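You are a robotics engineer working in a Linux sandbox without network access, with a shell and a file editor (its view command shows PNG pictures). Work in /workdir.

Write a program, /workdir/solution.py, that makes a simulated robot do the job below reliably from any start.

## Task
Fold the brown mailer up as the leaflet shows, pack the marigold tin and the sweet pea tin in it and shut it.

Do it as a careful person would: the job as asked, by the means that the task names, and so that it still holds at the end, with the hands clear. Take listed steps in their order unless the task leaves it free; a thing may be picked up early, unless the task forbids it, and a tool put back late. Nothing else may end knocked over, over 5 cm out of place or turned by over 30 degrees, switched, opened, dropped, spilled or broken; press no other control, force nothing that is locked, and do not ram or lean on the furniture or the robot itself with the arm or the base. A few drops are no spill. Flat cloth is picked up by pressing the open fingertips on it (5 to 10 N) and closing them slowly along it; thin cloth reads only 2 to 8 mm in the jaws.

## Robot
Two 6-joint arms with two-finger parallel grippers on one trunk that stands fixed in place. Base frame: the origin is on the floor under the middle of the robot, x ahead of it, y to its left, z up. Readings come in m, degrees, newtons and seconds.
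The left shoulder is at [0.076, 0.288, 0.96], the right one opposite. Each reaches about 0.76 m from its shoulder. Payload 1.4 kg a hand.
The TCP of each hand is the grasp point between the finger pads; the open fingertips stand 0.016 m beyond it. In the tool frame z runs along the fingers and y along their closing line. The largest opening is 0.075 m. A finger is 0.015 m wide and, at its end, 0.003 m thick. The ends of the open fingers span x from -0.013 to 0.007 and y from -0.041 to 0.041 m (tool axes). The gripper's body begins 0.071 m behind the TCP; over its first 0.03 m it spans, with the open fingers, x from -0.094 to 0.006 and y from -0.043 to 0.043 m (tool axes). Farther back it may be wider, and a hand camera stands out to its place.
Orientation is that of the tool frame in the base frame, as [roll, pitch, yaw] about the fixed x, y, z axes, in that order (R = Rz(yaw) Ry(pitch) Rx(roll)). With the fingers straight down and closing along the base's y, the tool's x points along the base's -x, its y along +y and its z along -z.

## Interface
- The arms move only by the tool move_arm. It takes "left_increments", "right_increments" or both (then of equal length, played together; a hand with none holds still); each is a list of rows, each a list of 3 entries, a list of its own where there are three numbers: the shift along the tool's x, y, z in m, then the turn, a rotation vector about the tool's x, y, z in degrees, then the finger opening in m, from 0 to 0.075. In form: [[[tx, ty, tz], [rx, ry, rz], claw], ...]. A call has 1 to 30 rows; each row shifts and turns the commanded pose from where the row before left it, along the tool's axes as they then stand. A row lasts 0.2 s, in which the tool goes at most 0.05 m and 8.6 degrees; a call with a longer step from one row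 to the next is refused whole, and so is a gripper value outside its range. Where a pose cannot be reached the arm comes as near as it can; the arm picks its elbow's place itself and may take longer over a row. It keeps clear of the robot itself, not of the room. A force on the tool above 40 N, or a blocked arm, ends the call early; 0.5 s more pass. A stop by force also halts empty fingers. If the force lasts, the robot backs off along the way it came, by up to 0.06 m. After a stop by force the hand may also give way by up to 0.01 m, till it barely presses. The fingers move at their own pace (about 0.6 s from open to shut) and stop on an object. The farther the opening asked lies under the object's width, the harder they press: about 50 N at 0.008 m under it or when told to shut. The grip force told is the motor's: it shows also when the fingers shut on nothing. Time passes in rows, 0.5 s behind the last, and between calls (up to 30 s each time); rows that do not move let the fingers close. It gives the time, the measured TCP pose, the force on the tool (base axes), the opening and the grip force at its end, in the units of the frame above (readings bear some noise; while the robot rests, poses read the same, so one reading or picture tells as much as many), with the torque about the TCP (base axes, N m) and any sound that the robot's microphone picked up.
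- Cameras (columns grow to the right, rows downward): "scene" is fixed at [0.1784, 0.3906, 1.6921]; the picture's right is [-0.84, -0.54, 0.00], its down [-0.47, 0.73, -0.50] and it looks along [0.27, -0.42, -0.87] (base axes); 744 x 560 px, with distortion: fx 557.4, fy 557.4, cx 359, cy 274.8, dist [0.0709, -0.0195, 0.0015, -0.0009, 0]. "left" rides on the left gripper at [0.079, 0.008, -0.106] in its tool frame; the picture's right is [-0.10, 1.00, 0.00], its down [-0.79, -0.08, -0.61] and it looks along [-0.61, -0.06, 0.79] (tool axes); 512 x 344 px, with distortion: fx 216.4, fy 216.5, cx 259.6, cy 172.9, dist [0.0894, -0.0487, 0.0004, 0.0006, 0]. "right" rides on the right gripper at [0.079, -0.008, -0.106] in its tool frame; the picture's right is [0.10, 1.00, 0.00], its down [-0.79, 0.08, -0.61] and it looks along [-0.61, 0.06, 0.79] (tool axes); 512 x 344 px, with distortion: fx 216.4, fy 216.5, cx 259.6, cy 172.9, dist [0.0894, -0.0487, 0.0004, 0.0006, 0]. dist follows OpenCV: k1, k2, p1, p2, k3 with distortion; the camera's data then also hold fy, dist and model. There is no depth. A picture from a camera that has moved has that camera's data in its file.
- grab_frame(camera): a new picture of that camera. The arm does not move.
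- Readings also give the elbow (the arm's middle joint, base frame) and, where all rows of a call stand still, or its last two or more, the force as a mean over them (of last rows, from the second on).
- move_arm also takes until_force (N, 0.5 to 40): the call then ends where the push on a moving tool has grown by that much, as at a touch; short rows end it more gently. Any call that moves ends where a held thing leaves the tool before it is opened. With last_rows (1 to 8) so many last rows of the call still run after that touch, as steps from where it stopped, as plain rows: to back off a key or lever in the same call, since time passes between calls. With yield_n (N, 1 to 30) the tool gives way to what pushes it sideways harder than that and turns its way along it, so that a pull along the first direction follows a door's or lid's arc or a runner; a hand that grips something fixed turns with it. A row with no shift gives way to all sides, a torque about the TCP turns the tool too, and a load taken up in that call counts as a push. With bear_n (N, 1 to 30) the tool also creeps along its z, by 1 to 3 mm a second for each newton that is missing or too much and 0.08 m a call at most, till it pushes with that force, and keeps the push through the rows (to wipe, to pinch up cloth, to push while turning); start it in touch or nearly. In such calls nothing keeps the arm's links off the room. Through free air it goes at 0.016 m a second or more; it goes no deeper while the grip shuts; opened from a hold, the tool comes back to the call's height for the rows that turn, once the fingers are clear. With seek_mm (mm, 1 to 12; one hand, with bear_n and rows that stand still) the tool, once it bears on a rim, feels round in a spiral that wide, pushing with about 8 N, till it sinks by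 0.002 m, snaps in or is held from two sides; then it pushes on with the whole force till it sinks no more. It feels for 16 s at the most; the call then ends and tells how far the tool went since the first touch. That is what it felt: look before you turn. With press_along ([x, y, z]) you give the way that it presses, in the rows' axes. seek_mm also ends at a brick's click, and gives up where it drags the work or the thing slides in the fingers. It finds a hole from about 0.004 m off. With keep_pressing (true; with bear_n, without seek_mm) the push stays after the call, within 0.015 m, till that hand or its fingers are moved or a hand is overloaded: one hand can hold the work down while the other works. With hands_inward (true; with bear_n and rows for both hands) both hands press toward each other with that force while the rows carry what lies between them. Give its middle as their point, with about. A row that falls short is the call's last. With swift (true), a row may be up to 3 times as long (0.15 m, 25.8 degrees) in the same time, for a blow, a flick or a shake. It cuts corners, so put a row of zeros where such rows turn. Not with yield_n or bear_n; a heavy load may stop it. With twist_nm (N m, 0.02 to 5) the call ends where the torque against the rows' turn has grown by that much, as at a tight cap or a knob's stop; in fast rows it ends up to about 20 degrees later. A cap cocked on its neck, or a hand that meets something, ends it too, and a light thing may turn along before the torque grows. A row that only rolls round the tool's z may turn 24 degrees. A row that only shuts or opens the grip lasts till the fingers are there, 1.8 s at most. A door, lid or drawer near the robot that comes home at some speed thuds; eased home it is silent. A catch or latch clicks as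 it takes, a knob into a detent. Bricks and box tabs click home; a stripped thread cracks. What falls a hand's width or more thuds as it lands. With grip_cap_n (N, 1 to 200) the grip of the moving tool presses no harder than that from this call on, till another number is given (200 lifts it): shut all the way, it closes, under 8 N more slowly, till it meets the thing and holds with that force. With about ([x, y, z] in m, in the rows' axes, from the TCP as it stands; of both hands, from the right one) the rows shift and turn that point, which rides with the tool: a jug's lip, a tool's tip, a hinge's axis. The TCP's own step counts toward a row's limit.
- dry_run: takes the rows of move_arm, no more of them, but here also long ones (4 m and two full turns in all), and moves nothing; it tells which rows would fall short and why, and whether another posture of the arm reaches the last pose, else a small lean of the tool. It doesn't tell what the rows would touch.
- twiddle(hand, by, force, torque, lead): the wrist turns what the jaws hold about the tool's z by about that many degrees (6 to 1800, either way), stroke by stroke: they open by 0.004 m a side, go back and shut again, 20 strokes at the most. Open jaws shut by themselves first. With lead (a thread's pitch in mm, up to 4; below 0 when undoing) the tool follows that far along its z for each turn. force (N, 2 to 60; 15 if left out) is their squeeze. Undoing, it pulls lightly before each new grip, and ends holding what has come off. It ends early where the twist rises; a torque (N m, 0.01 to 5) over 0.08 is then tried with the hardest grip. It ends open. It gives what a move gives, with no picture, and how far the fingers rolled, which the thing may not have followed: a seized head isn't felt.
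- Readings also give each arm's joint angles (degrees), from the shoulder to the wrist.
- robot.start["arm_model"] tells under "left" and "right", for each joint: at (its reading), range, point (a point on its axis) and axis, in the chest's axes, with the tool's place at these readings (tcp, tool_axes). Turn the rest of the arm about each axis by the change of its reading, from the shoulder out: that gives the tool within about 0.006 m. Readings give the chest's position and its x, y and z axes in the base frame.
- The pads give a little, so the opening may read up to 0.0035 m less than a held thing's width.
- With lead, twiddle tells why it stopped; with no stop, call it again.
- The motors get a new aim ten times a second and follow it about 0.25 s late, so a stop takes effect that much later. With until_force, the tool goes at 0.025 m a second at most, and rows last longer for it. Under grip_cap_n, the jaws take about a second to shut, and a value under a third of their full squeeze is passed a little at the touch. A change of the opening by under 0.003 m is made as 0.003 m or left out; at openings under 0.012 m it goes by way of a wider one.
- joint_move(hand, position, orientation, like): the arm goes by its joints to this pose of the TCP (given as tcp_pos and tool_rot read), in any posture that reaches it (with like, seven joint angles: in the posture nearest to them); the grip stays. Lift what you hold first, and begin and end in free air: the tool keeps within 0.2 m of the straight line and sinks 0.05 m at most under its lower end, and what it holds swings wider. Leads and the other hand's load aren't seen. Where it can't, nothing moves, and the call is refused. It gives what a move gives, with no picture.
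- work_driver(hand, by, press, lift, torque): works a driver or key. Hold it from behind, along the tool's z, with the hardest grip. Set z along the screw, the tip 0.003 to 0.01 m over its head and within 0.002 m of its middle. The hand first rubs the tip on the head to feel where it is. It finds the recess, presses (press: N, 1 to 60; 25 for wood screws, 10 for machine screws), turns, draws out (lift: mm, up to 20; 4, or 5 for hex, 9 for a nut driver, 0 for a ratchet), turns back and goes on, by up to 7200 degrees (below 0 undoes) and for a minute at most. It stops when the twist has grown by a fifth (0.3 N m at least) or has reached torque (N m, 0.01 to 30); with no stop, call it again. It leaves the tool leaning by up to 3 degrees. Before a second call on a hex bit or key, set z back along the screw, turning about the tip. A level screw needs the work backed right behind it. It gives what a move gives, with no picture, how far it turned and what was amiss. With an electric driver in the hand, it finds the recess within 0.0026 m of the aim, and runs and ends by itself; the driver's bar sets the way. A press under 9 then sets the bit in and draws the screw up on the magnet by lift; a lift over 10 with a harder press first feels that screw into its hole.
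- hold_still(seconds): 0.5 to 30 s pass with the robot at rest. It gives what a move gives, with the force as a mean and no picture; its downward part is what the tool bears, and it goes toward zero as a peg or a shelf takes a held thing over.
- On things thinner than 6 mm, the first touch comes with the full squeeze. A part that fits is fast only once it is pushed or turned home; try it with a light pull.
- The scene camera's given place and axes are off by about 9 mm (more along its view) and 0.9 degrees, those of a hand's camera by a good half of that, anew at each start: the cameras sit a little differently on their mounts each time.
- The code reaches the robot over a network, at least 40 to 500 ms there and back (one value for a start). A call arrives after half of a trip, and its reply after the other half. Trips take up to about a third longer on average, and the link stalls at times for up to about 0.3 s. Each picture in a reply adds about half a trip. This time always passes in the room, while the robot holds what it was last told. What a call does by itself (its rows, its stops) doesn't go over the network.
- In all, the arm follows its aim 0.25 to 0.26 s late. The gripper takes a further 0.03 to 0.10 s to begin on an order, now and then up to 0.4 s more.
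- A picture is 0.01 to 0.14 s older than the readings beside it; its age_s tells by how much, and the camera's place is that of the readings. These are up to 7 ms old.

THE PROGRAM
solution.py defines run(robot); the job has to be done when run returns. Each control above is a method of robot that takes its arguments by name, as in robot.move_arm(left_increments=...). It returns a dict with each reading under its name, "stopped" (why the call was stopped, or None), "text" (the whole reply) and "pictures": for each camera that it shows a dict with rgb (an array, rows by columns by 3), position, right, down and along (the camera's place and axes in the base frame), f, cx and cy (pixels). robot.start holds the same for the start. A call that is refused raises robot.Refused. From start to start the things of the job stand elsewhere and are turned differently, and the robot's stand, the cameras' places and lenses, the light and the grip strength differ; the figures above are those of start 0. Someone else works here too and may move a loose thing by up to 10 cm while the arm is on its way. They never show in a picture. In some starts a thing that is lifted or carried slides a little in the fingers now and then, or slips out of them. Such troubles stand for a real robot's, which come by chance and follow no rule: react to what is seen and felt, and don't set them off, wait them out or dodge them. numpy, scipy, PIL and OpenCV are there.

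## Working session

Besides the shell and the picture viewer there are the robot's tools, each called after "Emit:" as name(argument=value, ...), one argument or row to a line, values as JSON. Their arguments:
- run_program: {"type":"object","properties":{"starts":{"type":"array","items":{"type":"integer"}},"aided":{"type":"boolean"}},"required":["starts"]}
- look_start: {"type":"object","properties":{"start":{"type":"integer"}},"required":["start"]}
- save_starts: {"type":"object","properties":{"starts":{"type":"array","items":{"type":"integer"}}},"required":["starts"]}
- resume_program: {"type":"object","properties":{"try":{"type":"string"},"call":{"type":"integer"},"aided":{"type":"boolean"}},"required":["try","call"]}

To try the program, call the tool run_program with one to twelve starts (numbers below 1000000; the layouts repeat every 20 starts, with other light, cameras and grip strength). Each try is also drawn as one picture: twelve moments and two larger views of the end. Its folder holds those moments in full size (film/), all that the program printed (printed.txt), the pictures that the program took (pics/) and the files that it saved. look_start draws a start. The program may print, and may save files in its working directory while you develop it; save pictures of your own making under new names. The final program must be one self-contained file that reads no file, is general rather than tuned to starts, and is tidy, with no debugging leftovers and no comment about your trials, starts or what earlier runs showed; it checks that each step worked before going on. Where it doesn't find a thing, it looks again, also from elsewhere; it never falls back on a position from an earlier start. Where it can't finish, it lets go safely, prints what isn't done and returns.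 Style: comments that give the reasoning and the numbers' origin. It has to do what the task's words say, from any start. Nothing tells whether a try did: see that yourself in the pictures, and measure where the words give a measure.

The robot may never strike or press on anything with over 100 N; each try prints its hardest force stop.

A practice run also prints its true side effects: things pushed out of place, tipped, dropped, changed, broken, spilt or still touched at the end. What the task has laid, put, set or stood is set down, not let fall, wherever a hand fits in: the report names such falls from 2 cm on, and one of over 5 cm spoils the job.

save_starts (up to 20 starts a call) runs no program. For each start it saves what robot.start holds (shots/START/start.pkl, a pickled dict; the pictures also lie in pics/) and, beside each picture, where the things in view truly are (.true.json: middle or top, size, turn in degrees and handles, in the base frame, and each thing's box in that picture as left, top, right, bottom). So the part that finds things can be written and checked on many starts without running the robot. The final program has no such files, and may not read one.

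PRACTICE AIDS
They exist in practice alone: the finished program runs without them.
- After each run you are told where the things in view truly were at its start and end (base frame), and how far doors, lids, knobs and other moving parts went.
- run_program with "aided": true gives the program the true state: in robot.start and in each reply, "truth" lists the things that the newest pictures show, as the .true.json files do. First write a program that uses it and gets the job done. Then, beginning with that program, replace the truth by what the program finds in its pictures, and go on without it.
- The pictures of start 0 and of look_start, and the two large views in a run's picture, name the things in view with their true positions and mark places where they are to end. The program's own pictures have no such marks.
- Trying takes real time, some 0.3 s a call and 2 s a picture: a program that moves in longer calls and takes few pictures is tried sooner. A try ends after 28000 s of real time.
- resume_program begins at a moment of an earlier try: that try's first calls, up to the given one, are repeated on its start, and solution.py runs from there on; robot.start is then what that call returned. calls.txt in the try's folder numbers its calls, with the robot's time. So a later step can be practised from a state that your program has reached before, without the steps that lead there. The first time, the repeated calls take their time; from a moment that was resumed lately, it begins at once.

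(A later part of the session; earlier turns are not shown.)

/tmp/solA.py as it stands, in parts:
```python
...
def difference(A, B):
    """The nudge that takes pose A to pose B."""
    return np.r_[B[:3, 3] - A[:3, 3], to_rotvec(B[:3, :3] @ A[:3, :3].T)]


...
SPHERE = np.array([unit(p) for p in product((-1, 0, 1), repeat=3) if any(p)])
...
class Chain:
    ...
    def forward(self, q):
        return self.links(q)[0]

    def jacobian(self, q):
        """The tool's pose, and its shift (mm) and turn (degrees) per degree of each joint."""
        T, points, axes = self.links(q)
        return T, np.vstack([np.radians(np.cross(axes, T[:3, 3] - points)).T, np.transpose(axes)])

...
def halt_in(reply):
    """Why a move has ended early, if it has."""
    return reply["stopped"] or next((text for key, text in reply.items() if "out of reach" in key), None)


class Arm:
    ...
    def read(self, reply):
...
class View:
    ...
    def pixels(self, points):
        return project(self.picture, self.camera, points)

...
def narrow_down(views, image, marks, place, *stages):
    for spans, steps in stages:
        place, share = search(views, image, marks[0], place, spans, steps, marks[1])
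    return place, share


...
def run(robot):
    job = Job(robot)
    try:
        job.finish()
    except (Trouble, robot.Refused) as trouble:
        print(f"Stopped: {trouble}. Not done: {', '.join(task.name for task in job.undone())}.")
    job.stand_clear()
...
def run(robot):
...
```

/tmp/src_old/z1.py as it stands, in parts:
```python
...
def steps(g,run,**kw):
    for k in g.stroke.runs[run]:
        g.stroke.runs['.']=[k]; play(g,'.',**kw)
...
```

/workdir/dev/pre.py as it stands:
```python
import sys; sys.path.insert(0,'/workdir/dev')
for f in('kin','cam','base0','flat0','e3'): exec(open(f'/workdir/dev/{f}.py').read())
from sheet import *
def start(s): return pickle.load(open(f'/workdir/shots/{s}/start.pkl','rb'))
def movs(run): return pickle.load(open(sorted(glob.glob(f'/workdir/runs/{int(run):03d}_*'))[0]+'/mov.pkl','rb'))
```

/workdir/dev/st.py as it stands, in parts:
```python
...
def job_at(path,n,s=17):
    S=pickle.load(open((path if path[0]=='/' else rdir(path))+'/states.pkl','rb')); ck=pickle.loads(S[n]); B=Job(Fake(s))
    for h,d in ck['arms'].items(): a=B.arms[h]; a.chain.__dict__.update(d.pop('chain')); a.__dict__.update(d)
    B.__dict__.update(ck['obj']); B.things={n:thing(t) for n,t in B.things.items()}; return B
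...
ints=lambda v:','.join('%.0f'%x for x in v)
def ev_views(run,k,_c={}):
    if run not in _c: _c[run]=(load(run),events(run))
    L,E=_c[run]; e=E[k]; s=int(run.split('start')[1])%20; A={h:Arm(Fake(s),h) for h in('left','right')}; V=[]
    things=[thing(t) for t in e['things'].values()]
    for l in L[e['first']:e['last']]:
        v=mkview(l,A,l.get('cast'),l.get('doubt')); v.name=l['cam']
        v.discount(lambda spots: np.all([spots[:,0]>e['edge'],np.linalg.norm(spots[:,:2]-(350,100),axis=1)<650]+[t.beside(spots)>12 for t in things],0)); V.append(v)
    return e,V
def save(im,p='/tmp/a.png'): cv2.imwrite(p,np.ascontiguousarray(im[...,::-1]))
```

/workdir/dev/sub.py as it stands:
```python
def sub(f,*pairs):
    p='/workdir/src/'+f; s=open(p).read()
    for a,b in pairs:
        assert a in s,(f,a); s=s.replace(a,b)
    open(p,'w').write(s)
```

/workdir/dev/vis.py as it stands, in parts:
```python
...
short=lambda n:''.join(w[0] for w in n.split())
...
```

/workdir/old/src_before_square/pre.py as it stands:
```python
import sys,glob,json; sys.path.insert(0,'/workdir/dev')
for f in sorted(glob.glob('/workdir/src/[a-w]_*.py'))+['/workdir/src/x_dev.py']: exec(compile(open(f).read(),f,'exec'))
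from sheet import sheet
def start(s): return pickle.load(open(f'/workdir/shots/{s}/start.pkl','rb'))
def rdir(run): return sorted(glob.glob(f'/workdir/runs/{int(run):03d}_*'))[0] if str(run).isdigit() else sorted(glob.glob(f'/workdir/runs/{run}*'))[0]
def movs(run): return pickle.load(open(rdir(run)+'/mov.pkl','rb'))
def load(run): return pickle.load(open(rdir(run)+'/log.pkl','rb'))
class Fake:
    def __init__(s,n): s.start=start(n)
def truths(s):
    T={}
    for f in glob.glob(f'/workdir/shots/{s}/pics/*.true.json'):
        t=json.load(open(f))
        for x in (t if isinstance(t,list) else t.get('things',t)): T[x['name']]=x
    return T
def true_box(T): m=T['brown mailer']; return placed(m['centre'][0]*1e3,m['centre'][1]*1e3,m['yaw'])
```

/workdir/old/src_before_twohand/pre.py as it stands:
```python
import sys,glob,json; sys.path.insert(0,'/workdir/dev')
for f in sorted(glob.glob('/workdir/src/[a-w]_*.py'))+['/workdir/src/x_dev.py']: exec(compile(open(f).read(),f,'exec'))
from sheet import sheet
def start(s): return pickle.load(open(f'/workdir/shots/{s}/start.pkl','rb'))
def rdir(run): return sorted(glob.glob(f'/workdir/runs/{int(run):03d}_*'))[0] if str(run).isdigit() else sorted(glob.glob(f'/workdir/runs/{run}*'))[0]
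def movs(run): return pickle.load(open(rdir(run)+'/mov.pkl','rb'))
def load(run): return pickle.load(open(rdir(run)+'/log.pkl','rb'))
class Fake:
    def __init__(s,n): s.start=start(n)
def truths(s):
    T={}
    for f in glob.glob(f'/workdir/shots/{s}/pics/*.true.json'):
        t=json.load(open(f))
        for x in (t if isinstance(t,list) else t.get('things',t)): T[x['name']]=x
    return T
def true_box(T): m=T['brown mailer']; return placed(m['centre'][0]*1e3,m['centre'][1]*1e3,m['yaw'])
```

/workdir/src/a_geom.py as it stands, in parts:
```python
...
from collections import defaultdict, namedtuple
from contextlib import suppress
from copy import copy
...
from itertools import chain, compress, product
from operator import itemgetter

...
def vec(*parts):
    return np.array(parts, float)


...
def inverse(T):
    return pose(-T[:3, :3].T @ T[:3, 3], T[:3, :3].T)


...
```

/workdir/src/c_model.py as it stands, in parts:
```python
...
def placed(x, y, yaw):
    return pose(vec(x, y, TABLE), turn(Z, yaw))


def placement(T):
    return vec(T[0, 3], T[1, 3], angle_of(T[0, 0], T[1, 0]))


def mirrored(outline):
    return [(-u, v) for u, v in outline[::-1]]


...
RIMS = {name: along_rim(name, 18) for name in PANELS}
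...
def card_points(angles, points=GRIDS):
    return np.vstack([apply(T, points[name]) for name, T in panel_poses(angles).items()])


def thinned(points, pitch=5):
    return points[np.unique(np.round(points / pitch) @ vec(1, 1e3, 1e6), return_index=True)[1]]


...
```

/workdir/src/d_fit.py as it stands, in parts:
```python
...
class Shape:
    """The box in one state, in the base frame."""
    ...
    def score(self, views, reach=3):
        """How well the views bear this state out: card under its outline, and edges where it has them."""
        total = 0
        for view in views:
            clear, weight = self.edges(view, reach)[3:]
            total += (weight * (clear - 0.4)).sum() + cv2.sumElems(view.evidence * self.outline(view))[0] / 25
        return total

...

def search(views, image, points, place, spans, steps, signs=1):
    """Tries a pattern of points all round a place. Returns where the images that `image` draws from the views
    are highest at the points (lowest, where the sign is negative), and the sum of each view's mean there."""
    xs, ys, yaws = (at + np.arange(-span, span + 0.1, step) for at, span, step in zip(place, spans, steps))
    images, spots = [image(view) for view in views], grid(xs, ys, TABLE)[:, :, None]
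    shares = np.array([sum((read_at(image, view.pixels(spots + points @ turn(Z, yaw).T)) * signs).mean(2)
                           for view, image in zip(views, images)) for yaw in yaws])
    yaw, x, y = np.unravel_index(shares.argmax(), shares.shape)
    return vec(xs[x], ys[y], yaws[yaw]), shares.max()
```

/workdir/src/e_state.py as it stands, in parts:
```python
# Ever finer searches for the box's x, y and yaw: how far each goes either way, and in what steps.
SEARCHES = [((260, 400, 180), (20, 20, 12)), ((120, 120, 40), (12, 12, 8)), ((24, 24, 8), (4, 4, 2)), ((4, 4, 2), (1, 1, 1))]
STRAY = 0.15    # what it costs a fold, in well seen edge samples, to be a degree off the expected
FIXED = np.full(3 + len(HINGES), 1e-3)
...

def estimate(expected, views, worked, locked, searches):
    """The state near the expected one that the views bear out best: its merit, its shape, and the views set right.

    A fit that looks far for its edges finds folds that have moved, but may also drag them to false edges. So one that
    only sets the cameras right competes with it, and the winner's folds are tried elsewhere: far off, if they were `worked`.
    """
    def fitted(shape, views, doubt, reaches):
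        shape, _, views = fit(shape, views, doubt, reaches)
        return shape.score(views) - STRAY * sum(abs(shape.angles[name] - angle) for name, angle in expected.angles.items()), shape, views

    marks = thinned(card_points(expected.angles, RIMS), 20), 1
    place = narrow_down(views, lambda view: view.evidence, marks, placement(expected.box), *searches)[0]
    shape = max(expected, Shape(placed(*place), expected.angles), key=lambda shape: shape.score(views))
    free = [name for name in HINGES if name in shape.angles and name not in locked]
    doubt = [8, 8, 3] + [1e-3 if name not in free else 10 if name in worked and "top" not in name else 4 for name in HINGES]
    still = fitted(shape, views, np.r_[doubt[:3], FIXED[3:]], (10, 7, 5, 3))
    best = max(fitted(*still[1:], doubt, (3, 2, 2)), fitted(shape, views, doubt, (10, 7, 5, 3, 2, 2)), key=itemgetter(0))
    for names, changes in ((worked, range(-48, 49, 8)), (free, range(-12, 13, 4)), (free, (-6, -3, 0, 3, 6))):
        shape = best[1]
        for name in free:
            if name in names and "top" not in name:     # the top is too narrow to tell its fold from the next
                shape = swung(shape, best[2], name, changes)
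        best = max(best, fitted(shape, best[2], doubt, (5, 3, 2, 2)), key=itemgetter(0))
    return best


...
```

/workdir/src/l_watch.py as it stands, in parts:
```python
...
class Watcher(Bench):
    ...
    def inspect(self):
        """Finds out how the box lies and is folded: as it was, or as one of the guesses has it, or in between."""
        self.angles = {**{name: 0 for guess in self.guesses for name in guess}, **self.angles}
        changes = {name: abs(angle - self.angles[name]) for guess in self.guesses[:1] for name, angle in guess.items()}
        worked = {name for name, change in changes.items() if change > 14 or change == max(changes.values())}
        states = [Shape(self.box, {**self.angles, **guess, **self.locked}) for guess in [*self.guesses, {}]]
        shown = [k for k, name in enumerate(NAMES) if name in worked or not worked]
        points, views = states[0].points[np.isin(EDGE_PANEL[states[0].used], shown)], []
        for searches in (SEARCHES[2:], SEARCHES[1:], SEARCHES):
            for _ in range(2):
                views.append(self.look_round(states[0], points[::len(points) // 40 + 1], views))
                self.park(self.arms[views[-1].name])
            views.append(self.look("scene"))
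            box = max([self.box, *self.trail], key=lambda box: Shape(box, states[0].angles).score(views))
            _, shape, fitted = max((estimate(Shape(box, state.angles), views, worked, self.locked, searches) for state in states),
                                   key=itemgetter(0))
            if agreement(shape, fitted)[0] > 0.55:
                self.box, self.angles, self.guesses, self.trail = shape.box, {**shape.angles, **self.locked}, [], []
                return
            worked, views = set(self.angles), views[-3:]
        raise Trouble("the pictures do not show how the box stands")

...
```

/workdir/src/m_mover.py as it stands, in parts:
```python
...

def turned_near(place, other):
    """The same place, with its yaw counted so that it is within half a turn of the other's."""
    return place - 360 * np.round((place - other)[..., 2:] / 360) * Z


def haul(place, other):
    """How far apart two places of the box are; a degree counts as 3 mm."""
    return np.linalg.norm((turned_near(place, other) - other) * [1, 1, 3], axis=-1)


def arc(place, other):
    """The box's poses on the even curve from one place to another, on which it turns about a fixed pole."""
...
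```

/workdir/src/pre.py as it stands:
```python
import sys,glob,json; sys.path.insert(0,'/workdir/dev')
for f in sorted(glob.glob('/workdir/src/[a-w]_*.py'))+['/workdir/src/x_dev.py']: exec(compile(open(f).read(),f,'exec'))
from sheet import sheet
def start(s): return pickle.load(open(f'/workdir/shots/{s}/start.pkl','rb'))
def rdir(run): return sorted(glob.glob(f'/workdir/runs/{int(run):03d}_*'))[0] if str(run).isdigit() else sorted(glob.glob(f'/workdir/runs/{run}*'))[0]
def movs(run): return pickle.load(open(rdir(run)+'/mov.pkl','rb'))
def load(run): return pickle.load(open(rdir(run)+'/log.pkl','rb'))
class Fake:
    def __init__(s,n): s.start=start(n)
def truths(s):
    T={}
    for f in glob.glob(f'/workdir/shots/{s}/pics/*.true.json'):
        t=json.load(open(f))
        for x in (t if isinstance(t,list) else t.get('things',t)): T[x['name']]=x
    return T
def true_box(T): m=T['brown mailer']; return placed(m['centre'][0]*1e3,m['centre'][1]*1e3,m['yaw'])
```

```bash
cd /workdir; cat dev/st.py | head -60; python3 - <<'E'
exec(open('/workdir/dev/st.py').read())
import glob
for d in sorted(glob.glob('runs/08[0-9]_start*')):
    try: M=pickle.load(open(d+'/mov.pkl','rb'))
    except Exception: continue
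    for m in M:
        ks=[(k,v) for k,v in m['r'].items() if 'reach' in k]
        if ks or m['r'].get('stopped'): print(d[5:],m['n'],m['hand'],str(ks or m['r']['stopped'])[:230])
E
```

```text
exec(open('/workdir/dev/vis.py').read())
def job_at(path,n,s=17):
    S=pickle.load(open((path if path[0]=='/' else rdir(path))+'/states.pkl','rb')); ck=pickle.loads(S[n]); B=Job(Fake(s))
    for h,d in ck['arms'].items(): a=B.arms[h]; a.chain.__dict__.update(d.pop('chain')); a.__dict__.update(d)
    B.__dict__.update(ck['obj']); B.things={n:thing(t) for n,t in B.things.items()}; return B
def thing(d): t=Thing.__new__(Thing); t.__dict__.update(d); return t
def events(run): return pickle.load(open(rdir(run)+'/ev.pkl','rb'))
ints=lambda v:','.join('%.0f'%x for x in v)
def ev_views(run,k,_c={}):
    if run not in _c: _c[run]=(load(run),events(run))
    L,E=_c[run]; e=E[k]; s=int(run.split('start')[1])%20; A={h:Arm(Fake(s),h) for h in('left','right')}; V=[]
    things=[thing(t) for t in e['things'].values()]
    for l in L[e['first']:e['last']]:
        v=mkview(l,A,l.get('cast'),l.get('doubt')); v.name=l['cam']
        v.discount(lambda spots: np.all([spots[:,0]>e['edge'],np.linalg.norm(spots[:,:2]-(350,100),axis=1)<650]+[t.beside(spots)>12 for t in things],0)); V.append(v)
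    return e,V
def save(im,p='/tmp/a.png'): cv2.imwrite(p,np.ascontiguousarray(im[...,::-1]))
080_start0 460 ['right'] [('right hand out of reach, approached as far as the arm can', "row 2 (row 2: the arm would meet the robot's body; short by 0.015 m and 0.0 degrees)")]
080_start0 591 ['right'] [('right hand out of reach, approached as far as the arm can', "row 2 (row 2: the arm would meet the robot's body; short by 0.013 m and 0.0 degrees)")]
080_start0 686 ['left'] [('left hand out of reach, approached as far as the arm can', "row 12 (row 12: the arm would meet the robot's body; short by 0.004 m and 1.0 degrees)")]
080_start0 688 ['left'] [('left hand out of reach, approached as far as the arm can', "row 1 (row 1: the arm would meet the robot's body; short by 0.006 m and 0.0 degrees)")]
080_start0 689 ['left'] [('left hand out of reach, approached as far as the arm can', "row 1 (row 1: the arm would meet the robot's body; short by 0.006 m and 0.0 degrees)")]
080_start0 702 ['left'] [('left hand out of reach, approached as far as the arm can', "row 11 (row 11: the arm would meet the robot's body; short by 0.004 m and 1.0 degrees)")]
080_start0 704 ['left'] [('left hand out of reach, approached as far as the arm can', "row 1 (row 1: the arm would meet the robot's body; short by 0.01 m and 1.0 degrees)")]
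080_start0 705 ['left'] [('left hand out of reach, approached as far as the arm can', "row 1 (row 1: the arm would meet the robot's body; short by 0.009 m and 1.0 degrees)")]
080_start0 734 ['left'] [('left hand out of reach, approached as far as the arm can', "row 9 (row 9: the arm would meet the robot's body; short by 0.004 m and 1.0 degrees)")]
080_start0 736 ['left'] [('left hand out of reach, approached as far as the arm can', "row 1 (row 1: the arm would meet the robot's body; short by 0.01 m and 0.0 degrees)")]
080_start0 737 ['left'] [('left hand out of reach, approached as far as the arm can', "row 1 (row 1: the arm would meet the robot's body; short by 0.005 m and 0.0 degrees)")]
080_start0 767 ['left'] [('left hand out of reach, approached as far as the arm can', "row 17 (row 17: the arm would meet the robot's body; short by 0.003 m and 1.0 degrees)")]
080_start0 769 ['left'] [('left hand out of reach, approached as far as the arm can', "row 1 (row 1: the arm would meet the robot's body; short by 0.01 m and 1.0 degrees)")]
080_start0 770 ['left'] [('left hand out of reach, approached as far as the arm can', "row 3 (row 3: the arm would meet the robot's body; short by 0.007 m and 0.0 degrees)")]
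080_start0 1130 ['right'] [('right hand out of reach, approached as far as the arm can', "row 1 (row 1: the arm would meet the robot's body; short by 0.002 m and 4.0 degrees)")]
080_start0 1132 ['right'] [('right hand out of reach, approached as far as the arm can', "row 1 (row 1: the arm would meet the robot's body; short by 0.003 m and 5.0 degrees)")]
080_start1 10 ['left'] [('left hand out of reach, approached as far as the arm can', "row 20 (row 20: the arm would meet the robot's body; short by 0.004 m and 2.0 degrees)")]
080_start12 153 ['right'] [('right hand out of reach, approached as far as the arm can', "row 27 (row 27: the arm would meet the robot's body; short by 0.016 m and 2.0 degrees)")]
080_start12 162 ['right'] [('right hand out of reach, approached as far as the arm can', "row 30 (row 30: the arm would meet the robot's body; short by 0.016 m and 0.0 degrees)")]
080_start12 172 ['right'] [('right hand out of reach, approached as far as the arm can', "row 27 (row 27: the arm would meet the robot's body; short by 0.02 m and 3.0 degrees)")]
080_start12 201 ['right'] [('right hand out of reach, approached as far as the arm can', "row 29 (row 29: the arm would meet the robot's body; short by 0.008 m and 1.0 degrees)")]
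080_start12 309 ['right'] [('right hand out of reach, approached as far as the arm can', "row 3 (row 3: the arm would meet the robot's body; short by 0.012 m and 0.0 degrees)")]
080_start12 326 ['right'] [('right hand out of reach, approached as far as the arm can', "row 29 (row 29: the arm would meet the robot's body; short by 0.007 m and 0.0 degrees)")]
080_start12 344 ['right'] [('right hand out of reach, approached as far as the arm can', "row 30 (row 30: the arm would meet the robot's body; short by 0.011 m and 0.0 degrees)")]
080_start12 360 ['right'] [('right hand out of reach, approached as far as the arm can', "row 29 (row 29: the arm would meet the robot's body; short by 0.01 m and 0.0 degrees)")]
080_start12 376 ['right'] [('right hand out of reach, approached as far as the arm can', "row 29 (row 29: the arm would meet the robot's body; short by 0.01 m and 0.0 degrees)")]
080_start12 392 ['right'] [('right hand out of reach, approached as far as the arm can', "row 30 (row 30: the arm would meet the robot's body; short by 0.01 m and 0.0 degrees)")]
080_start12 408 ['right'] [('right hand out of reach, approached as far as the arm can', "row 29 (row 29: the arm would meet the robot's body; short by 0.008 m and 0.0 degrees)")]
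080_start12 424 ['right'] [('right hand out of reach, approached as far as the arm can', "row 30 (row 30: the arm would meet the robot's body; short by 0.009 m and 0.0 degrees)")]
080_start17 551 ['left'] [('left hand out of reach, approached as far as the arm can', "row 25 (row 25: the arm would meet the robot's body; short by 0.011 m and 2.0 degrees)")]
080_start17 568 ['left'] [('left hand out of reach, approached as far as the arm can', "row 25 (row 25: the arm would meet the robot's body; short by 0.01 m and 2.0 degrees)")]
080_start17 646 ['left'] stopped in row 6 (left hand): the held thing left the tool; the commanded pose is now the measured one
080_start17 696 ['left'] [('left hand out of reach, approached as far as the arm can', "row 16 (row 16: the arm would meet the robot's body; short by 0.003 m and 1.0 degrees)")]
080_start17 698 ['left'] [('left hand out of reach, approached as far as the arm can', "row 1 (row 1: the arm would meet the robot's body; short by 0.009 m and 0.0 degrees)")]
080_start17 699 ['left'] [('left hand out of reach, approached as far as the arm can', "row 1 (row 1: the arm would meet the robot's body; short by 0.008 m and 0.0 degrees)")]
080_start17 712 ['left'] [('left hand out of reach, approached as far as the arm can', "row 12 (row 12: the arm would meet the robot's body; short by 0.003 m and 1.0 degrees)")]
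080_start17 714 ['left'] [('left hand out of reach, approached as far as the arm can', "row 1 (row 1: the arm would meet the robot's body; short by 0.005 m and 1.0 degrees)")]
080_start17 715 ['left'] [('left hand out of reach, approached as far as the arm can', "row 4 (row 4: the arm would meet the robot's body; short by 0.006 m and 0.0 degrees)")]
080_start17 750 ['right'] stopped in row 5 (right hand): the held thing left the tool; the commanded pose is now the measured one
080_start17 792 ['left'] [('left hand out of reach, approached as far as the arm can', "row 18 (row 18: the arm would meet the robot's body; short by 0.003 m and 1.0 degrees)")]
080_start17 794 ['left'] [('left hand out of reach, approached as far as the arm can', "row 1 (row 1: the arm would meet the robot's body; short by 0.005 m and 0.0 degrees)")]
080_start17 795 ['left'] [('left hand out of reach, approached as far as the arm can', "row 2 (row 2: the arm would meet the robot's body; short by 0.005 m and 0.0 degrees)")]
080_start17 868 ['left'] [('left hand out of reach, approached as far as the arm can', "row 10 (row 10: the arm would meet the robot's body; short by 0.003 m and 1.0 degrees)")]
080_start17 870 ['left'] [('left hand out of reach, approached as far as the arm can', "row 1 (row 1: the arm would meet the robot's body; short by 0.009 m and 0.0 degrees)")]
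080_start17 871 ['left'] [('left hand out of reach, approached as far as the arm can', "row 1 (row 1: the arm would meet the robot's body; short by 0.009 m and 0.0 degrees)")]
080_start2 145 ['left'] [('left hand out of reach, approached as far as the arm can', "row 20 (row 20: the arm would meet the robot's body; short by 0.015 m and 5.0 degrees)")]
080_start2 154 ['left'] [('left hand out of reach, approached as far as the arm can', "row 20 (row 20: the arm would meet the robot's body; short by 0.015 m and 5.0 degrees)")]
080_start2 163 ['left'] [('left hand out of reach, approached as far as the arm can', "row 20 (row 20: the arm would meet the robot's body; short by 0.015 m and 5.0 degrees)")]
080_start2 291 ['right'] [('right hand out of reach, approached as far as the arm can', "row 13 (row 13: the arm would meet the robot's body; short by 0.004 m and 1.0 degrees)")]
080_start2 314 ['right'] [('right hand out of reach, approached as far as the arm can', "row 14 (row 14: the arm would meet the robot's body; short by 0.003 m and 1.0 degrees)")]
080_start9 757 ['right'] [('right hand out of reach, approached as far as the arm can', "row 13 (row 13: the arm would meet the robot's body; short by 0.005 m and 1.0 degrees)")]
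080_start9 759 ['right'] [('right hand out of reach, approached as far as the arm can', "row 1 (row 1: the arm would meet the robot's body; short by 0.007 m and 0.0 degrees)")]
080_start9 772 ['left'] [('left hand out of reach, approached as far as the arm can', "row 2 (row 2: the arm would meet the robot's body; short by 0.012 m and 0.0 degrees)")]
080_start9 784 ['left'] [('left hand out of reach, approached as far as the arm can', "row 2 (row 2: the arm would meet the robot's body; short by 0.006 m and 0.0 degrees)")]
080_start9 796 ['left'] [('left hand out of reach, approached as far as the arm can', "row 2 (row 2: the arm would meet the robot's body; short by 0.009 m and 0.0 degrees)")]
080_start9 808 ['left'] [('left hand out of reach, approached as far as the arm can', "row 2 (row 2: the arm would meet the robot's body; short by 0.007 m and 0.0 degrees)")]
080_start9 820 ['left'] [('left hand out of reach, approached as far as the arm can', "row 2 (row 2: the arm would meet the robot's body; short by 0.006 m and 0.0 degrees)")]
083_start17 1155 ['right'] [('right hand out of reach, approached as far as the arm can', 'row 22 (row 22: the arm would meet the other arm; short by 0.012 m and 1.0 degrees)')]
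083_start17 1170 ['right'] [('right hand out of reach, approached as far as the arm can', 'row 23 (row 23: the arm would meet the other arm; short by 0.012 m and 1.0 degrees)')]
086_start17 693 ['right'] stopped in row 5 (right hand): the held thing left the tool; the commanded pose is now the measured one
087_start21 13 ['left'] [('left hand out of reach, approached as far as the arm can', "row 11 (row 11: the arm would meet the robot's body; short by 0.006 m and 4.0 degrees)")]
087_start21 22 ['right'] [('right hand out of reach, approached as far as the arm can', "row 7 (row 7: the arm would meet the robot's body; short by 0.005 m and 1.0 degrees)")]
087_start21 34 ['left'] [('left hand out of reach, approached as far as the arm can', "row 10 (row 10: the arm would meet the robot's body; short by 0.011 m and 5.0 degrees)")]
087_start21 56 ['left'] [('left hand out of reach, approached as far as the arm can', "row 20 (row 20: the arm would meet the robot's body; short by 0.004 m and 6.0 degrees)")]
087_start22 116 ['left'] stopped in row 4 (left hand): the held thing left the tool; the commanded pose is now the measured one
087_start32 45 ['right'] [('right hand out of reach, approached as far as the arm can', "row 19 (row 19: the arm would meet the robot's body; short by 0.007 m and 4.0 degrees)")]
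087_start32 51 ['right'] [('right hand out of reach, approached as far as the arm can', "row 5 (row 5: the arm would meet the robot's body; short by 0.029 m and 6.0 degrees)")]
087_start32 57 ['right'] [('right hand out of reach, approached as far as the arm can', "row 5 (row 5: the arm would meet the robot's body; short by 0.015 m and 3.0 degrees)")]
087_start32 220 ['right'] stopped in row 1 (right hand): the held thing left the tool; the commanded pose is now the measured one
087_start32 760 ['left'] stopped in row 5 (left hand): the held thing left the tool; the commanded pose is now the measured one
087_start32 818 ['right'] stopped in row 5 (right hand): the held thing left the tool; the commanded pose is now the measured one
088_start40 581 ['left'] stopped in row 5 (left hand): the held thing left the tool; the commanded pose is now the measured one
088_start40 589 ['left'] stopped in row 1 (right hand): the force on the tool passed its limit at 40 N (the readings are from after the stop); the commanded pose is now the measured one
088_start40 714 ['right'] stopped in row 5 (right hand): the held thing left the tool; the commanded pose is now the measured one
088_start40 950 ['right'] stopped in row 6 (right hand): the held thing left the tool; the commanded pose is now the measured one
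088_start41 152 ['right'] [('right hand out of reach, approached as far as the arm can', "row 15 (row 15: the arm would meet the robot's body; short by 0.003 m and 1.0 degrees)")]
088_start41 274 ['left', 'right'] [('right hand out of reach, approached as far as the arm can', "row 13 (row 13: the arm would meet the robot's body; short by 0.008 m and 1.0 degrees)")]
088_start41 278 ['right'] [('right hand out of reach, approached as far as the arm can', "row 2 (row 2: the arm would meet the robot's body; short by 0.006 m and 0.0 degrees)")]
088_start41 279 ['right'] [('right hand out of reach, approached as far as the arm can', "row 1 (row 1: the arm would meet the robot's body; short by 0.007 m and 0.0 degrees)")]
088_start41 280 ['right'] [('right hand out of reach, approached as far as the arm can', "row 1 (row 1: the arm would meet the robot's body; short by 0.008 m and 1.0 degrees)")]
088_start41 281 ['right'] [('right hand out of reach, approached as far as the arm can', "row 1 (row 1: the arm would meet the robot's body; short by 0.007 m and 1.0 degrees)")]
088_start41 286 ['right'] [('right hand out of reach, approached as far as the arm can', "row 1 (row 1: the arm would meet the robot's body; short by 0.021 m and 4.0 degrees)")]
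088_start41 287 ['right'] [('right hand out of reach, approached as far as the arm can', "row 1 (row 1: the arm would meet the robot's body; short by 0.035 m and 4.0 degrees)")]
088_start41 288 ['right'] [('right hand out of reach, approached as far as the arm can', "row 1 (row 1: the arm would meet the robot's body; short by 0.003 m and 3.0 degrees)")]
088_start41 290 ['right'] [('right hand out of reach, approached as far as the arm can', "row 1 (row 1: the arm would meet the robot's body; short by 0.007 m and 0.0 degrees)")]
088_start41 291 ['right'] [('right hand out of reach, approached as far as the arm can', "row 1 (row 1: the arm would meet the robot's body; short by 0.007 m and 0.0 degrees)")]
088_start41 292 ['right'] [('right hand out of reach, approached as far as the arm can', "row 1 (row 1: the arm would meet the robot's body; short by 0.008 m and 0.0 degrees)")]
088_start41 293 ['right'] [('right hand out of reach, approached as far as the arm can', "row 3 (row 3: the arm would meet the robot's body; short by 0.005 m and 0.0 degrees)")]
088_start41 294 ['right'] [('right hand out of reach, approached as far as the arm can', 'row 22 (row 22: joint 4 at its end (1 is at the shoulder); short by 0.016 m and 4.0 degrees)')]
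088_start42 118 ['left'] stopped in row 1 (left hand): the held thing left the tool; the commanded pose is now the measured one
088_start42 146 ['left'] stopped in row 1 (left hand): the held thing left the tool; the commanded pose is now the measured one
088_start44 676 ['right'] stopped in row 6 (right hand): the held thing left the tool; the commanded pose is now the measured one
088_start46 290 ['left'] stopped in row 9 (left hand): the held thing left the tool; the commanded pose is now the measured one
088_start46 735 ['left'] stopped in row 5 (left hand): the held thing left the tool; the commanded pose is now the measured one
088_start47 621 ['left'] stopped in row 5 (left hand): the held thing left the tool; the commanded pose is now the measured one
088_start47 679 ['right'] stopped in row 6 (right hand): the held thing left the tool; the commanded pose is now the measured one
088_start50 726 ['left'] stopped in row 5 (left hand): the held thing left the tool; the commanded pose is now the measured one
088_start53 716 ['right'] stopped in row 5 (left hand): the force on the tool passed its limit at 40 N (the readings are from after the stop); the commanded pose is now the measured one
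088_start56 230 ['left'] stopped in row 8 (left hand): the held thing left the tool; the commanded pose is now the measured one
088_start56 658 ['left'] stopped in row 6 (left hand): the held thing left the tool; the commanded pose is now the measured one
088_start59 40 ['right'] [('right hand out of reach, approached as far as the arm can', "row 1 (row 1: the arm would meet the robot's body; short by 0.005 m and 1.0 degrees)")]
```

```bash
cd /workdir; cat src/e_flat.py | sed -n 18,50p; python3 - <<'E'
exec(open('/workdir/dev/st.py').read())
for run in('088_start41','088_start44'):
    M=pickle.load(open(rdir(run)+'/mov.pkl','rb')); s=int(run[-2:])%20
    B=job_at(run,min(pickle.load(open(rdir(run)+'/states.pkl','rb'))),s); E=[];E0=[]
    for m in M:
        r=m['r']
        if m['name']!='move_arm' or halt_in(r) or m['n']>270 and run[-1]=='1': continue
        h=m['hand'][0]; a=B.arms[h]; a.read(r)
        J=a.chain.jacobian(a.q)[1]; tq=np.degrees(J[:3].T)@a.force/1000+J[3:].T@a.torque
        C=a.chain.forward(a.q-tq/a.STIFFNESS)
        d=difference(C,m['cmd'][h]); d0=difference(a.told,m['cmd'][h]); E.append([np.linalg.norm(d[:3]),np.linalg.norm(d[3:]),np.linalg.norm(d0[:3]),np.linalg.norm(d0[3:])])
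    E=np.array(E); print(run,np.percentile(E,[50,90,99],axis=0)); print(np.median(E[E[:,2]>30],axis=0))
E
```

```text
        return None
    return vec(x - 16 + (np.nonzero(finger[top:top + 6])[1].mean() + 0.5) / 4 - 0.5, y - 16 + top / 4 - 0.5)


def calibrate(shots, touches, box):
    """Fits the arms' joint offsets, camera mounts and finger lengths, and returns the flat blank's place
    with how many mm each shot is left off.

    A shot is (arm, joints, camera as seen in the blank's frame, its information, fingertips' marks and pixels, picture),
    a touch is (arm, joints, the tool's point that was on the card).
    """
    arms = list(dict.fromkeys(shot[0] for shot in shots))
    spread = np.tile([1.5, 1.5, 1.5, 2.5, 2.5, 2.5, 4, 4, 4, 0.7, 0.7, 0.7, 2], len(arms))     # by the robot's data sheet

    def misses(x):
        for arm, own in zip(arms, x[3:].reshape(-1, 13)):
            arm.offset, arm.mount, arm.extra = own[:6], nudge(arm.given_mount, own[6:12]), own[12]
        out = [x[3:] / spread]
        for arm, q, camera, weights, marks, pixels, picture in shots:
            out.append(weights @ difference(arm.chain.forward(q + arm.offset) @ arm.mount, placed(*x[:3]) @ camera))
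            out.append((project(picture, arm.mount, marks) - pixels).ravel() / 1.5)
        for arm, q, point in touches:
            out.append([(apply(arm.chain.forward(q + arm.offset), point + arm.extra * Z)[2] - TABLE - CARD) / 0.3])
        return np.concatenate(out)

    first = [placement(box)] + [np.r_[arm.offset, difference(arm.given_mount, arm.mount), arm.extra] for arm in arms]
    best = least_squares(misses, np.concatenate(first), loss="soft_l1", f_scale=2).x
    misses(best)
    box = placed(*best[:3])
    return box, [np.linalg.norm(apply(arm.chain.forward(q + arm.offset) @ arm.mount @ inverse(camera), FLAT) - apply(box, FLAT), axis=1).mean()
                 for arm, q, camera, *_ in shots]


088_start41 [[13.1  3.1  5.7  0.9]
 [33.8  8.1 47.1  6. ]
 [60.9 13.5 75.6 13.6]]
[12.3  2.7 46.3  5.9]
088_start44 [[14.5  3.4  5.6  0.8]
 [39.4  9.1 22.4  2.7]
 [68.7 15.6 87.3 11.7]]
[12.6  2.9 53.8  7.9]
```

```bash
cd /workdir; cp -r src /tmp/src088; python3 - <<'E'
exec(open('/workdir/dev/sub.py').read())
sub('d_fit.py',('''def search(views, image, points, place, spans, steps, signs=1):
    """Tries a pattern of points all round a place. Returns where the images that `image` draws from the views
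    are highest at the points (lowest, where the sign is negative), and the sum of each view's mean there."""''',
'''def rate_places(views, image, points, place, spans, steps, signs=1):
    """Tries a pattern of points all round a place. Returns the places and their ratings: the mean, at the signed points,
    of the image that `image` draws from a view, summed over the views."""'''),
('''    yaw, x, y = np.unravel_index(shares.argmax(), shares.shape)
    return vec(xs[x], ys[y], yaws[yaw]), shares.max()
''','''    return np.array([(x, y, yaw) for yaw, x, y in product(yaws, xs, ys)]), shares.ravel()


def search(*what):
    places, shares = rate_places(*what)
    return places[shares.argmax()], shares.max()
'''))
sub('m_mover.py',('''def turned_near(place, other):
    """The same place, with its yaw counted so that it is within half a turn of the other's."""
    return place - 360 * np.round((place - other)[..., 2:] / 360) * Z


def haul(place, other):
    """How far apart two places of the box are; a degree counts as 3 mm."""
    return np.linalg.norm((turned_near(place, other) - other) * [1, 1, 3], axis=-1)


''',''))
sub('c_model.py',('''def mirrored(outline):''','''def turned_near(place, other):
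    """The same place, with its yaw counted so that it is within half a turn of the other's."""
    return place - 360 * np.round((place - other)[..., 2:] / 360) * Z


def haul(place, other):
    """How far apart two places of the box are; a degree counts as 3 mm."""
    return np.linalg.norm((turned_near(place, other) - other) * [1, 1, 3], axis=-1)


def mirrored(outline):'''))
sub('e_state.py',('''# Ever finer searches for the box's x, y and yaw: how far each goes either way, and in what steps.
SEARCHES = [((260, 400, 180), (20, 20, 12)), ((120, 120, 40), (12, 12, 8)), ((24, 24, 8), (4, 4, 2)), ((4, 4, 2), (1, 1, 1))]
''','''# Searches for the box's x, y and yaw: how far each goes either way, and in what steps.
NEARBY, ANYWHERE = ((132, 132, 42), (12, 12, 6)), ((260, 400, 180), (20, 20, 12))
FINE = ((24, 24, 8), (4, 4, 2)), ((4, 4, 2), (1, 1, 1))
'''),
('''def estimate(expected, views, worked, locked, searches):''','''def located(shape, views, coarse=None):
    """The shape, shifted to where the views bear it out best. A coarse search only asks for card's colour all over it,
    which other things offer too; so its best few places are each narrowed down, and then judged by their edges as well."""
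    evidence, starts = attrgetter("evidence"), [placement(shape.box)]
    if coarse:
        places, shares = rate_places(views, evidence, thinned(card_points(shape.angles), 28), starts[0], *coarse)
        for _ in range(10):
            starts.append(places[shares.argmax()])
            shares[haul(places, starts[-1]) < 45] = -np.inf
    marks = thinned(card_points(shape.angles, RIMS), 20), 1
    places = starts + [narrow_down(views, evidence, marks, place, *FINE)[0] for place in starts]
    return max((Shape(placed(*place), shape.angles) for place in places), key=lambda shape: shape.score(views))


def estimate(expected, views, worked, locked, coarse):'''),
('''    marks = thinned(card_points(expected.angles, RIMS), 20), 1
    place = narrow_down(views, lambda view: view.evidence, marks, placement(expected.box), *searches)[0]
    shape = max(expected, Shape(placed(*place), expected.angles), key=lambda shape: shape.score(views))
''','''    shape = located(expected, views, coarse)
'''))
sub('a_geom.py',('from operator import itemgetter','from operator import attrgetter, itemgetter'),('from contextlib import suppress','from contextlib import contextmanager, suppress'))
sub('l_watch.py',('for searches in (SEARCHES[2:], SEARCHES[1:], SEARCHES):','for coarse in (None, NEARBY, ANYWHERE):'),('self.locked, searches) for','self.locked, coarse) for'))
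E
cat dev/vis.py | head -12; cat mk.sh; ./mk.sh z1.py; cat > /tmp/t.py <<'E'
exec(open('/workdir/dev/st.py').read())
import time
for run,k in (('088_start45',21),('088_start45',22),('088_start42',59),('088_start42',60),('088_start43',59),('088_start43',60)):
    e,V=ev_views(run,k); box,A=e['true']
    if e['kind']=='aim':
        V=V+[ev_views(run,k+1)[1][2]]
    for vs in ([V[:3],V[3:6]] if len(V)>3 else [V,V[:1]]):
        t=time.time(); S=located(Shape(e['box'],e['angles']),vs,NEARBY)
        print(run,k,e['kind'],len(vs),'moved',ints(placement(inverse(e['box'])@box)),'err',ints(placement(inverse(box)@S.box)),'%.1fs'%(time.time()-t))
E
python3 /tmp/t.py
```

```text
exec(open('/workdir/src/pre.py').read()); import time
TN={'front':'front wall','back':'back wall','lid':'lid','tuck':'tuck flap'}
for s_ in('left','right'): TN.update({s_+' outer':s_+' outer wall',s_+' top':s_+' wall top',s_+' inner':s_+' inner wall',s_+' wing':s_+' lid wing',s_+' front ear':s_+' front ear',s_+' back ear':s_+' back ear'})
short=lambda n:''.join(w[0] for w in n.split())
def mkview(l,A,cast=None,doubt=None):
    p=l['pic']
    for h,a in A.items(): a.q=l['arms'][h]['q']; a.gap=l['arms'][h]['gap']; a.offset=a.chain.solve(l['arms'][h]['T'],a.q)[0]-a.q
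    cam=l.get('camera'); cam=cam if cam is not None else camera_pose(p) if l['cam']=='scene' else l['arms'][l['cam']]['T']@l['arms'][l['cam']]['mount']
    return View(p,cam,doubt or((8,.8) if l['cam']=='scene' else (1,.25)),[BEAM_POINTS]+[x for h,a in A.items() for x in a.parts(h!=l['cam'])],cast)
def tstate(l):
    S=Spy.__new__(Spy); S.truth=l['truth']; S.now={n:l['truth'][n] for n in l['fresh']}
    return S.box(),{n:l['truth'][t]['now'] for n,t in TN.items() if t in l['truth']}
#!/bin/bash
cd /workdir/src; cat [a-w]_*.py x_dev.py "$@" > ../solution.py
088_start45 21 aim 2 moved 8,109,-17 err 7,13,5 0.4s
088_start45 21 aim 1 moved 8,109,-17 err 13,50,53 0.2s
088_start45 22 inspect 3 moved 8,109,-17 err 7,13,5 0.6s
088_start45 22 inspect 3 moved 8,109,-17 err -10,8,-1 0.6s
088_start42 59 aim 2 moved 37,-2,-3 err 16,-38,9 0.4s
088_start42 59 aim 1 moved 37,-2,-3 err 13,32,15 0.2s
088_start42 60 inspect 3 moved 10,-72,-26 err -35,-16,26 0.6s
088_start42 60 inspect 3 moved 10,-72,-26 err 15,-7,-10 0.6s
088_start43 59 aim 2 moved -14,-83,-22 err 2,-0,4 0.4s
088_start43 59 aim 1 moved -14,-83,-22 err -21,99,46 0.2s
088_start43 60 inspect 3 moved -14,-83,-22 err 11,-10,-0 0.6s
088_start43 60 inspect 3 moved -14,-83,-22 err 2,-0,4 0.6s
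```

```bash
cd /workdir; python3 - <<'E'
exec(open('/workdir/dev/sub.py').read())
s=open('src/e_state.py').read(); a=s.index('def located'); b=s.index('def estimate')
s=s[:a]+'''def located(shape, views, coarse=None):
    """The shape, shifted to where the views bear it out best. A coarse search only asks for card's colour all over it,
    which other things offer too; so from each of its best few places, the score is climbed to its top."""
    score = cache(lambda *place: Shape(placed(*place), shape.angles).score(views))
    evidence, place = attrgetter("evidence"), placement(shape.box)
    places = [place, narrow_down(views, evidence, (thinned(card_points(shape.angles, RIMS), 20), 1), place, *FINE)[0]]
    if coarse:
        spots, shares = rate_places(views, evidence, thinned(card_points(shape.angles), 28), place, *coarse)
        for _ in range(6):
            place = spots[shares.argmax()]
            shares[haul(spots, place) < 60] = -np.inf
            for step in (12, 12, 12, 12, 6, 6, 6, 3, 3):
                place = max(place + step * SPHERE * vec(1, 1, 0.5), key=lambda place: score(*place))
            places.append(place)
    return Shape(placed(*max(places, key=lambda place: score(*place))), shape.angles)


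'''+s[b:]
open('src/e_state.py','w').write(s)
E
./mk.sh z1.py; sed -i "s/'%.1fs'%(time.time()-t))/'%.1fs'%(time.time()-t),'%.0f %.0f'%(S.score(vs),Shape(box,e['angles']).score(vs)))/" /tmp/t.py; python3 /tmp/t.py
```

```text
088_start45 21 aim 2 moved 8,109,-17 err -2,2,1 5.6s 3042 3029
088_start45 21 aim 1 moved 8,109,-17 err -48,2,-0 2.8s 1873 1801
088_start45 22 inspect 3 moved 8,109,-17 err 1,2,-0 8.9s 3032 3002
088_start45 22 inspect 3 moved 8,109,-17 err 0,1,1 9.1s 2907 2912
088_start42 59 aim 2 moved 37,-2,-3 err 10,-79,31 5.2s 2068 1865
088_start42 59 aim 1 moved 37,-2,-3 err 10,2,1 3.1s 1772 1659
088_start42 60 inspect 3 moved 10,-72,-26 err -35,1,4 8.3s 1388 1353
088_start42 60 inspect 3 moved 10,-72,-26 err 8,-17,-8 8.1s 1836 1619
088_start43 59 aim 2 moved -14,-83,-22 err 3,0,-1 6.3s 3972 3912
088_start43 59 aim 1 moved -14,-83,-22 err 22,94,44 3.9s 2823 3320
088_start43 60 inspect 3 moved -14,-83,-22 err 1,-1,-1 9.1s 1989 1962
088_start43 60 inspect 3 moved -14,-83,-22 err 1,1,-1 8.4s 1750 1707
```

```bash
cd /workdir; grep -n "def overlay" -A8 dev/vis.py; tail -4 runs/088_start42/story.txt | cut -c1-600; cat > /tmp/t.py <<'E'
exec(open('/workdir/dev/st.py').read())
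e,V=ev_views('088_start42',60); box,A=e['true']; print({short(n):round(a) for n,a in A.items()},{short(n):round(a) for n,a in e['angles'].items()})
e2,V2=ev_views('088_start42',59)
ims=[]
for v in V2+V[:3]:
    im=v.picture['rgb'].copy()
    for S,c in((Shape(box,A),(0,255,0)),):
        for p in v.pixels(S.points): cv2.circle(im,(int(p[0]),int(p[1])),1,c,-1)
    ims.append(cv2.resize(im,(512,344)))
save(np.vstack([np.hstack(ims[:2]),np.hstack(ims[2:])]))
E
python3 /tmp/t.py
```

```text
15:def overlay(v,S,crop=True,size=500):
16-    seen,slope,miss,clear,w=S.edges(v,2); at=v.pixels(S.points[seen]); im=v.picture['rgb']; H,Wd=im.shape[:2]; x0,y0,x1,y1=0,0,Wd,H
17-    if crop and len(at):
18-        c=(at.min(0)+at.max(0))/2; h=max(np.ptp(at[:,0])/2,np.ptp(at[:,1])*.72,50)+12; x0,x1,y0,y1=[int(x) for x in(max(c[0]-h,0),min(c[0]+h,Wd),max(c[1]-h*.7,0),min(c[1]+h*.7,H))]
19-    k=min(size/(x1-x0),size*.7/(y1-y0)); im=cv2.resize(im[y0:y1,x0:x1],None,fx=k,fy=k,interpolation=cv2.INTER_CUBIC); out=np.zeros((int(size*.7)+1,size+1,3),np.uint8); out[:im.shape[0],:im.shape[1]]=im
20-    for p,c in zip(at,clear): cv2.circle(out,tuple(np.round(((p-(x0,y0)+.5)*k-.5)*4).astype(int)),4,(0,255,0) if c>.4 else (255,0,255),-1,cv2.LINE_AA,2)
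21-    return out
22-def diffs(S,box,A,lim=3): return ' '.join('%s%+.0f'%(short(n),S.angles.get(n,0)-A[n]) for n in A if abs(S.angles.get(n,0)-A[n])>lim)
692 rlfi ;to 325,210,-120 ;to 325,210,-120 ;to 325,180,-135 ;! no hand can slide the box ['arrange', 'bring_to_hand', 'slide_toward'] ;66 0.83 |
699 rlfi ;to 325,210,-120 ;to 325,210,-120 ;to 325,180,-135 ;! no hand can slide the box ['arrange', 'bring_to_hand', 'slide_toward'] ;67 0.83 |
706 rlfi ;to 325,210,-120 ;to 325,210,-120 ;to 325,180,-135 ;! no hand can slide the box ['arrange', 'bring_to_hand', 'slide_toward'] ;68 0.83 |
STOP 8 attempts to roll the left flap in have failed
{'f': 90, 'b': 89, 'l': -6, 't': 12, 'lo': 46, 'lt': 11, 'li': 18, 'lw': 0, 'lfe': 90, 'lbe': 88, 'ro': 0, 'rt': 0, 'ri': 14, 'rw': -1, 'rfe': 86, 'rbe': 81} {'f': 90, 'b': 84, 'l': -9, 't': 10, 'rbe': 81, 'rfe': 85, 'ri': 17, 'rw': -1, 'lbe': 88, 'lfe': 91, 'lo': 39, 'lt': 13, 'li': 13, 'lw': 0}
```

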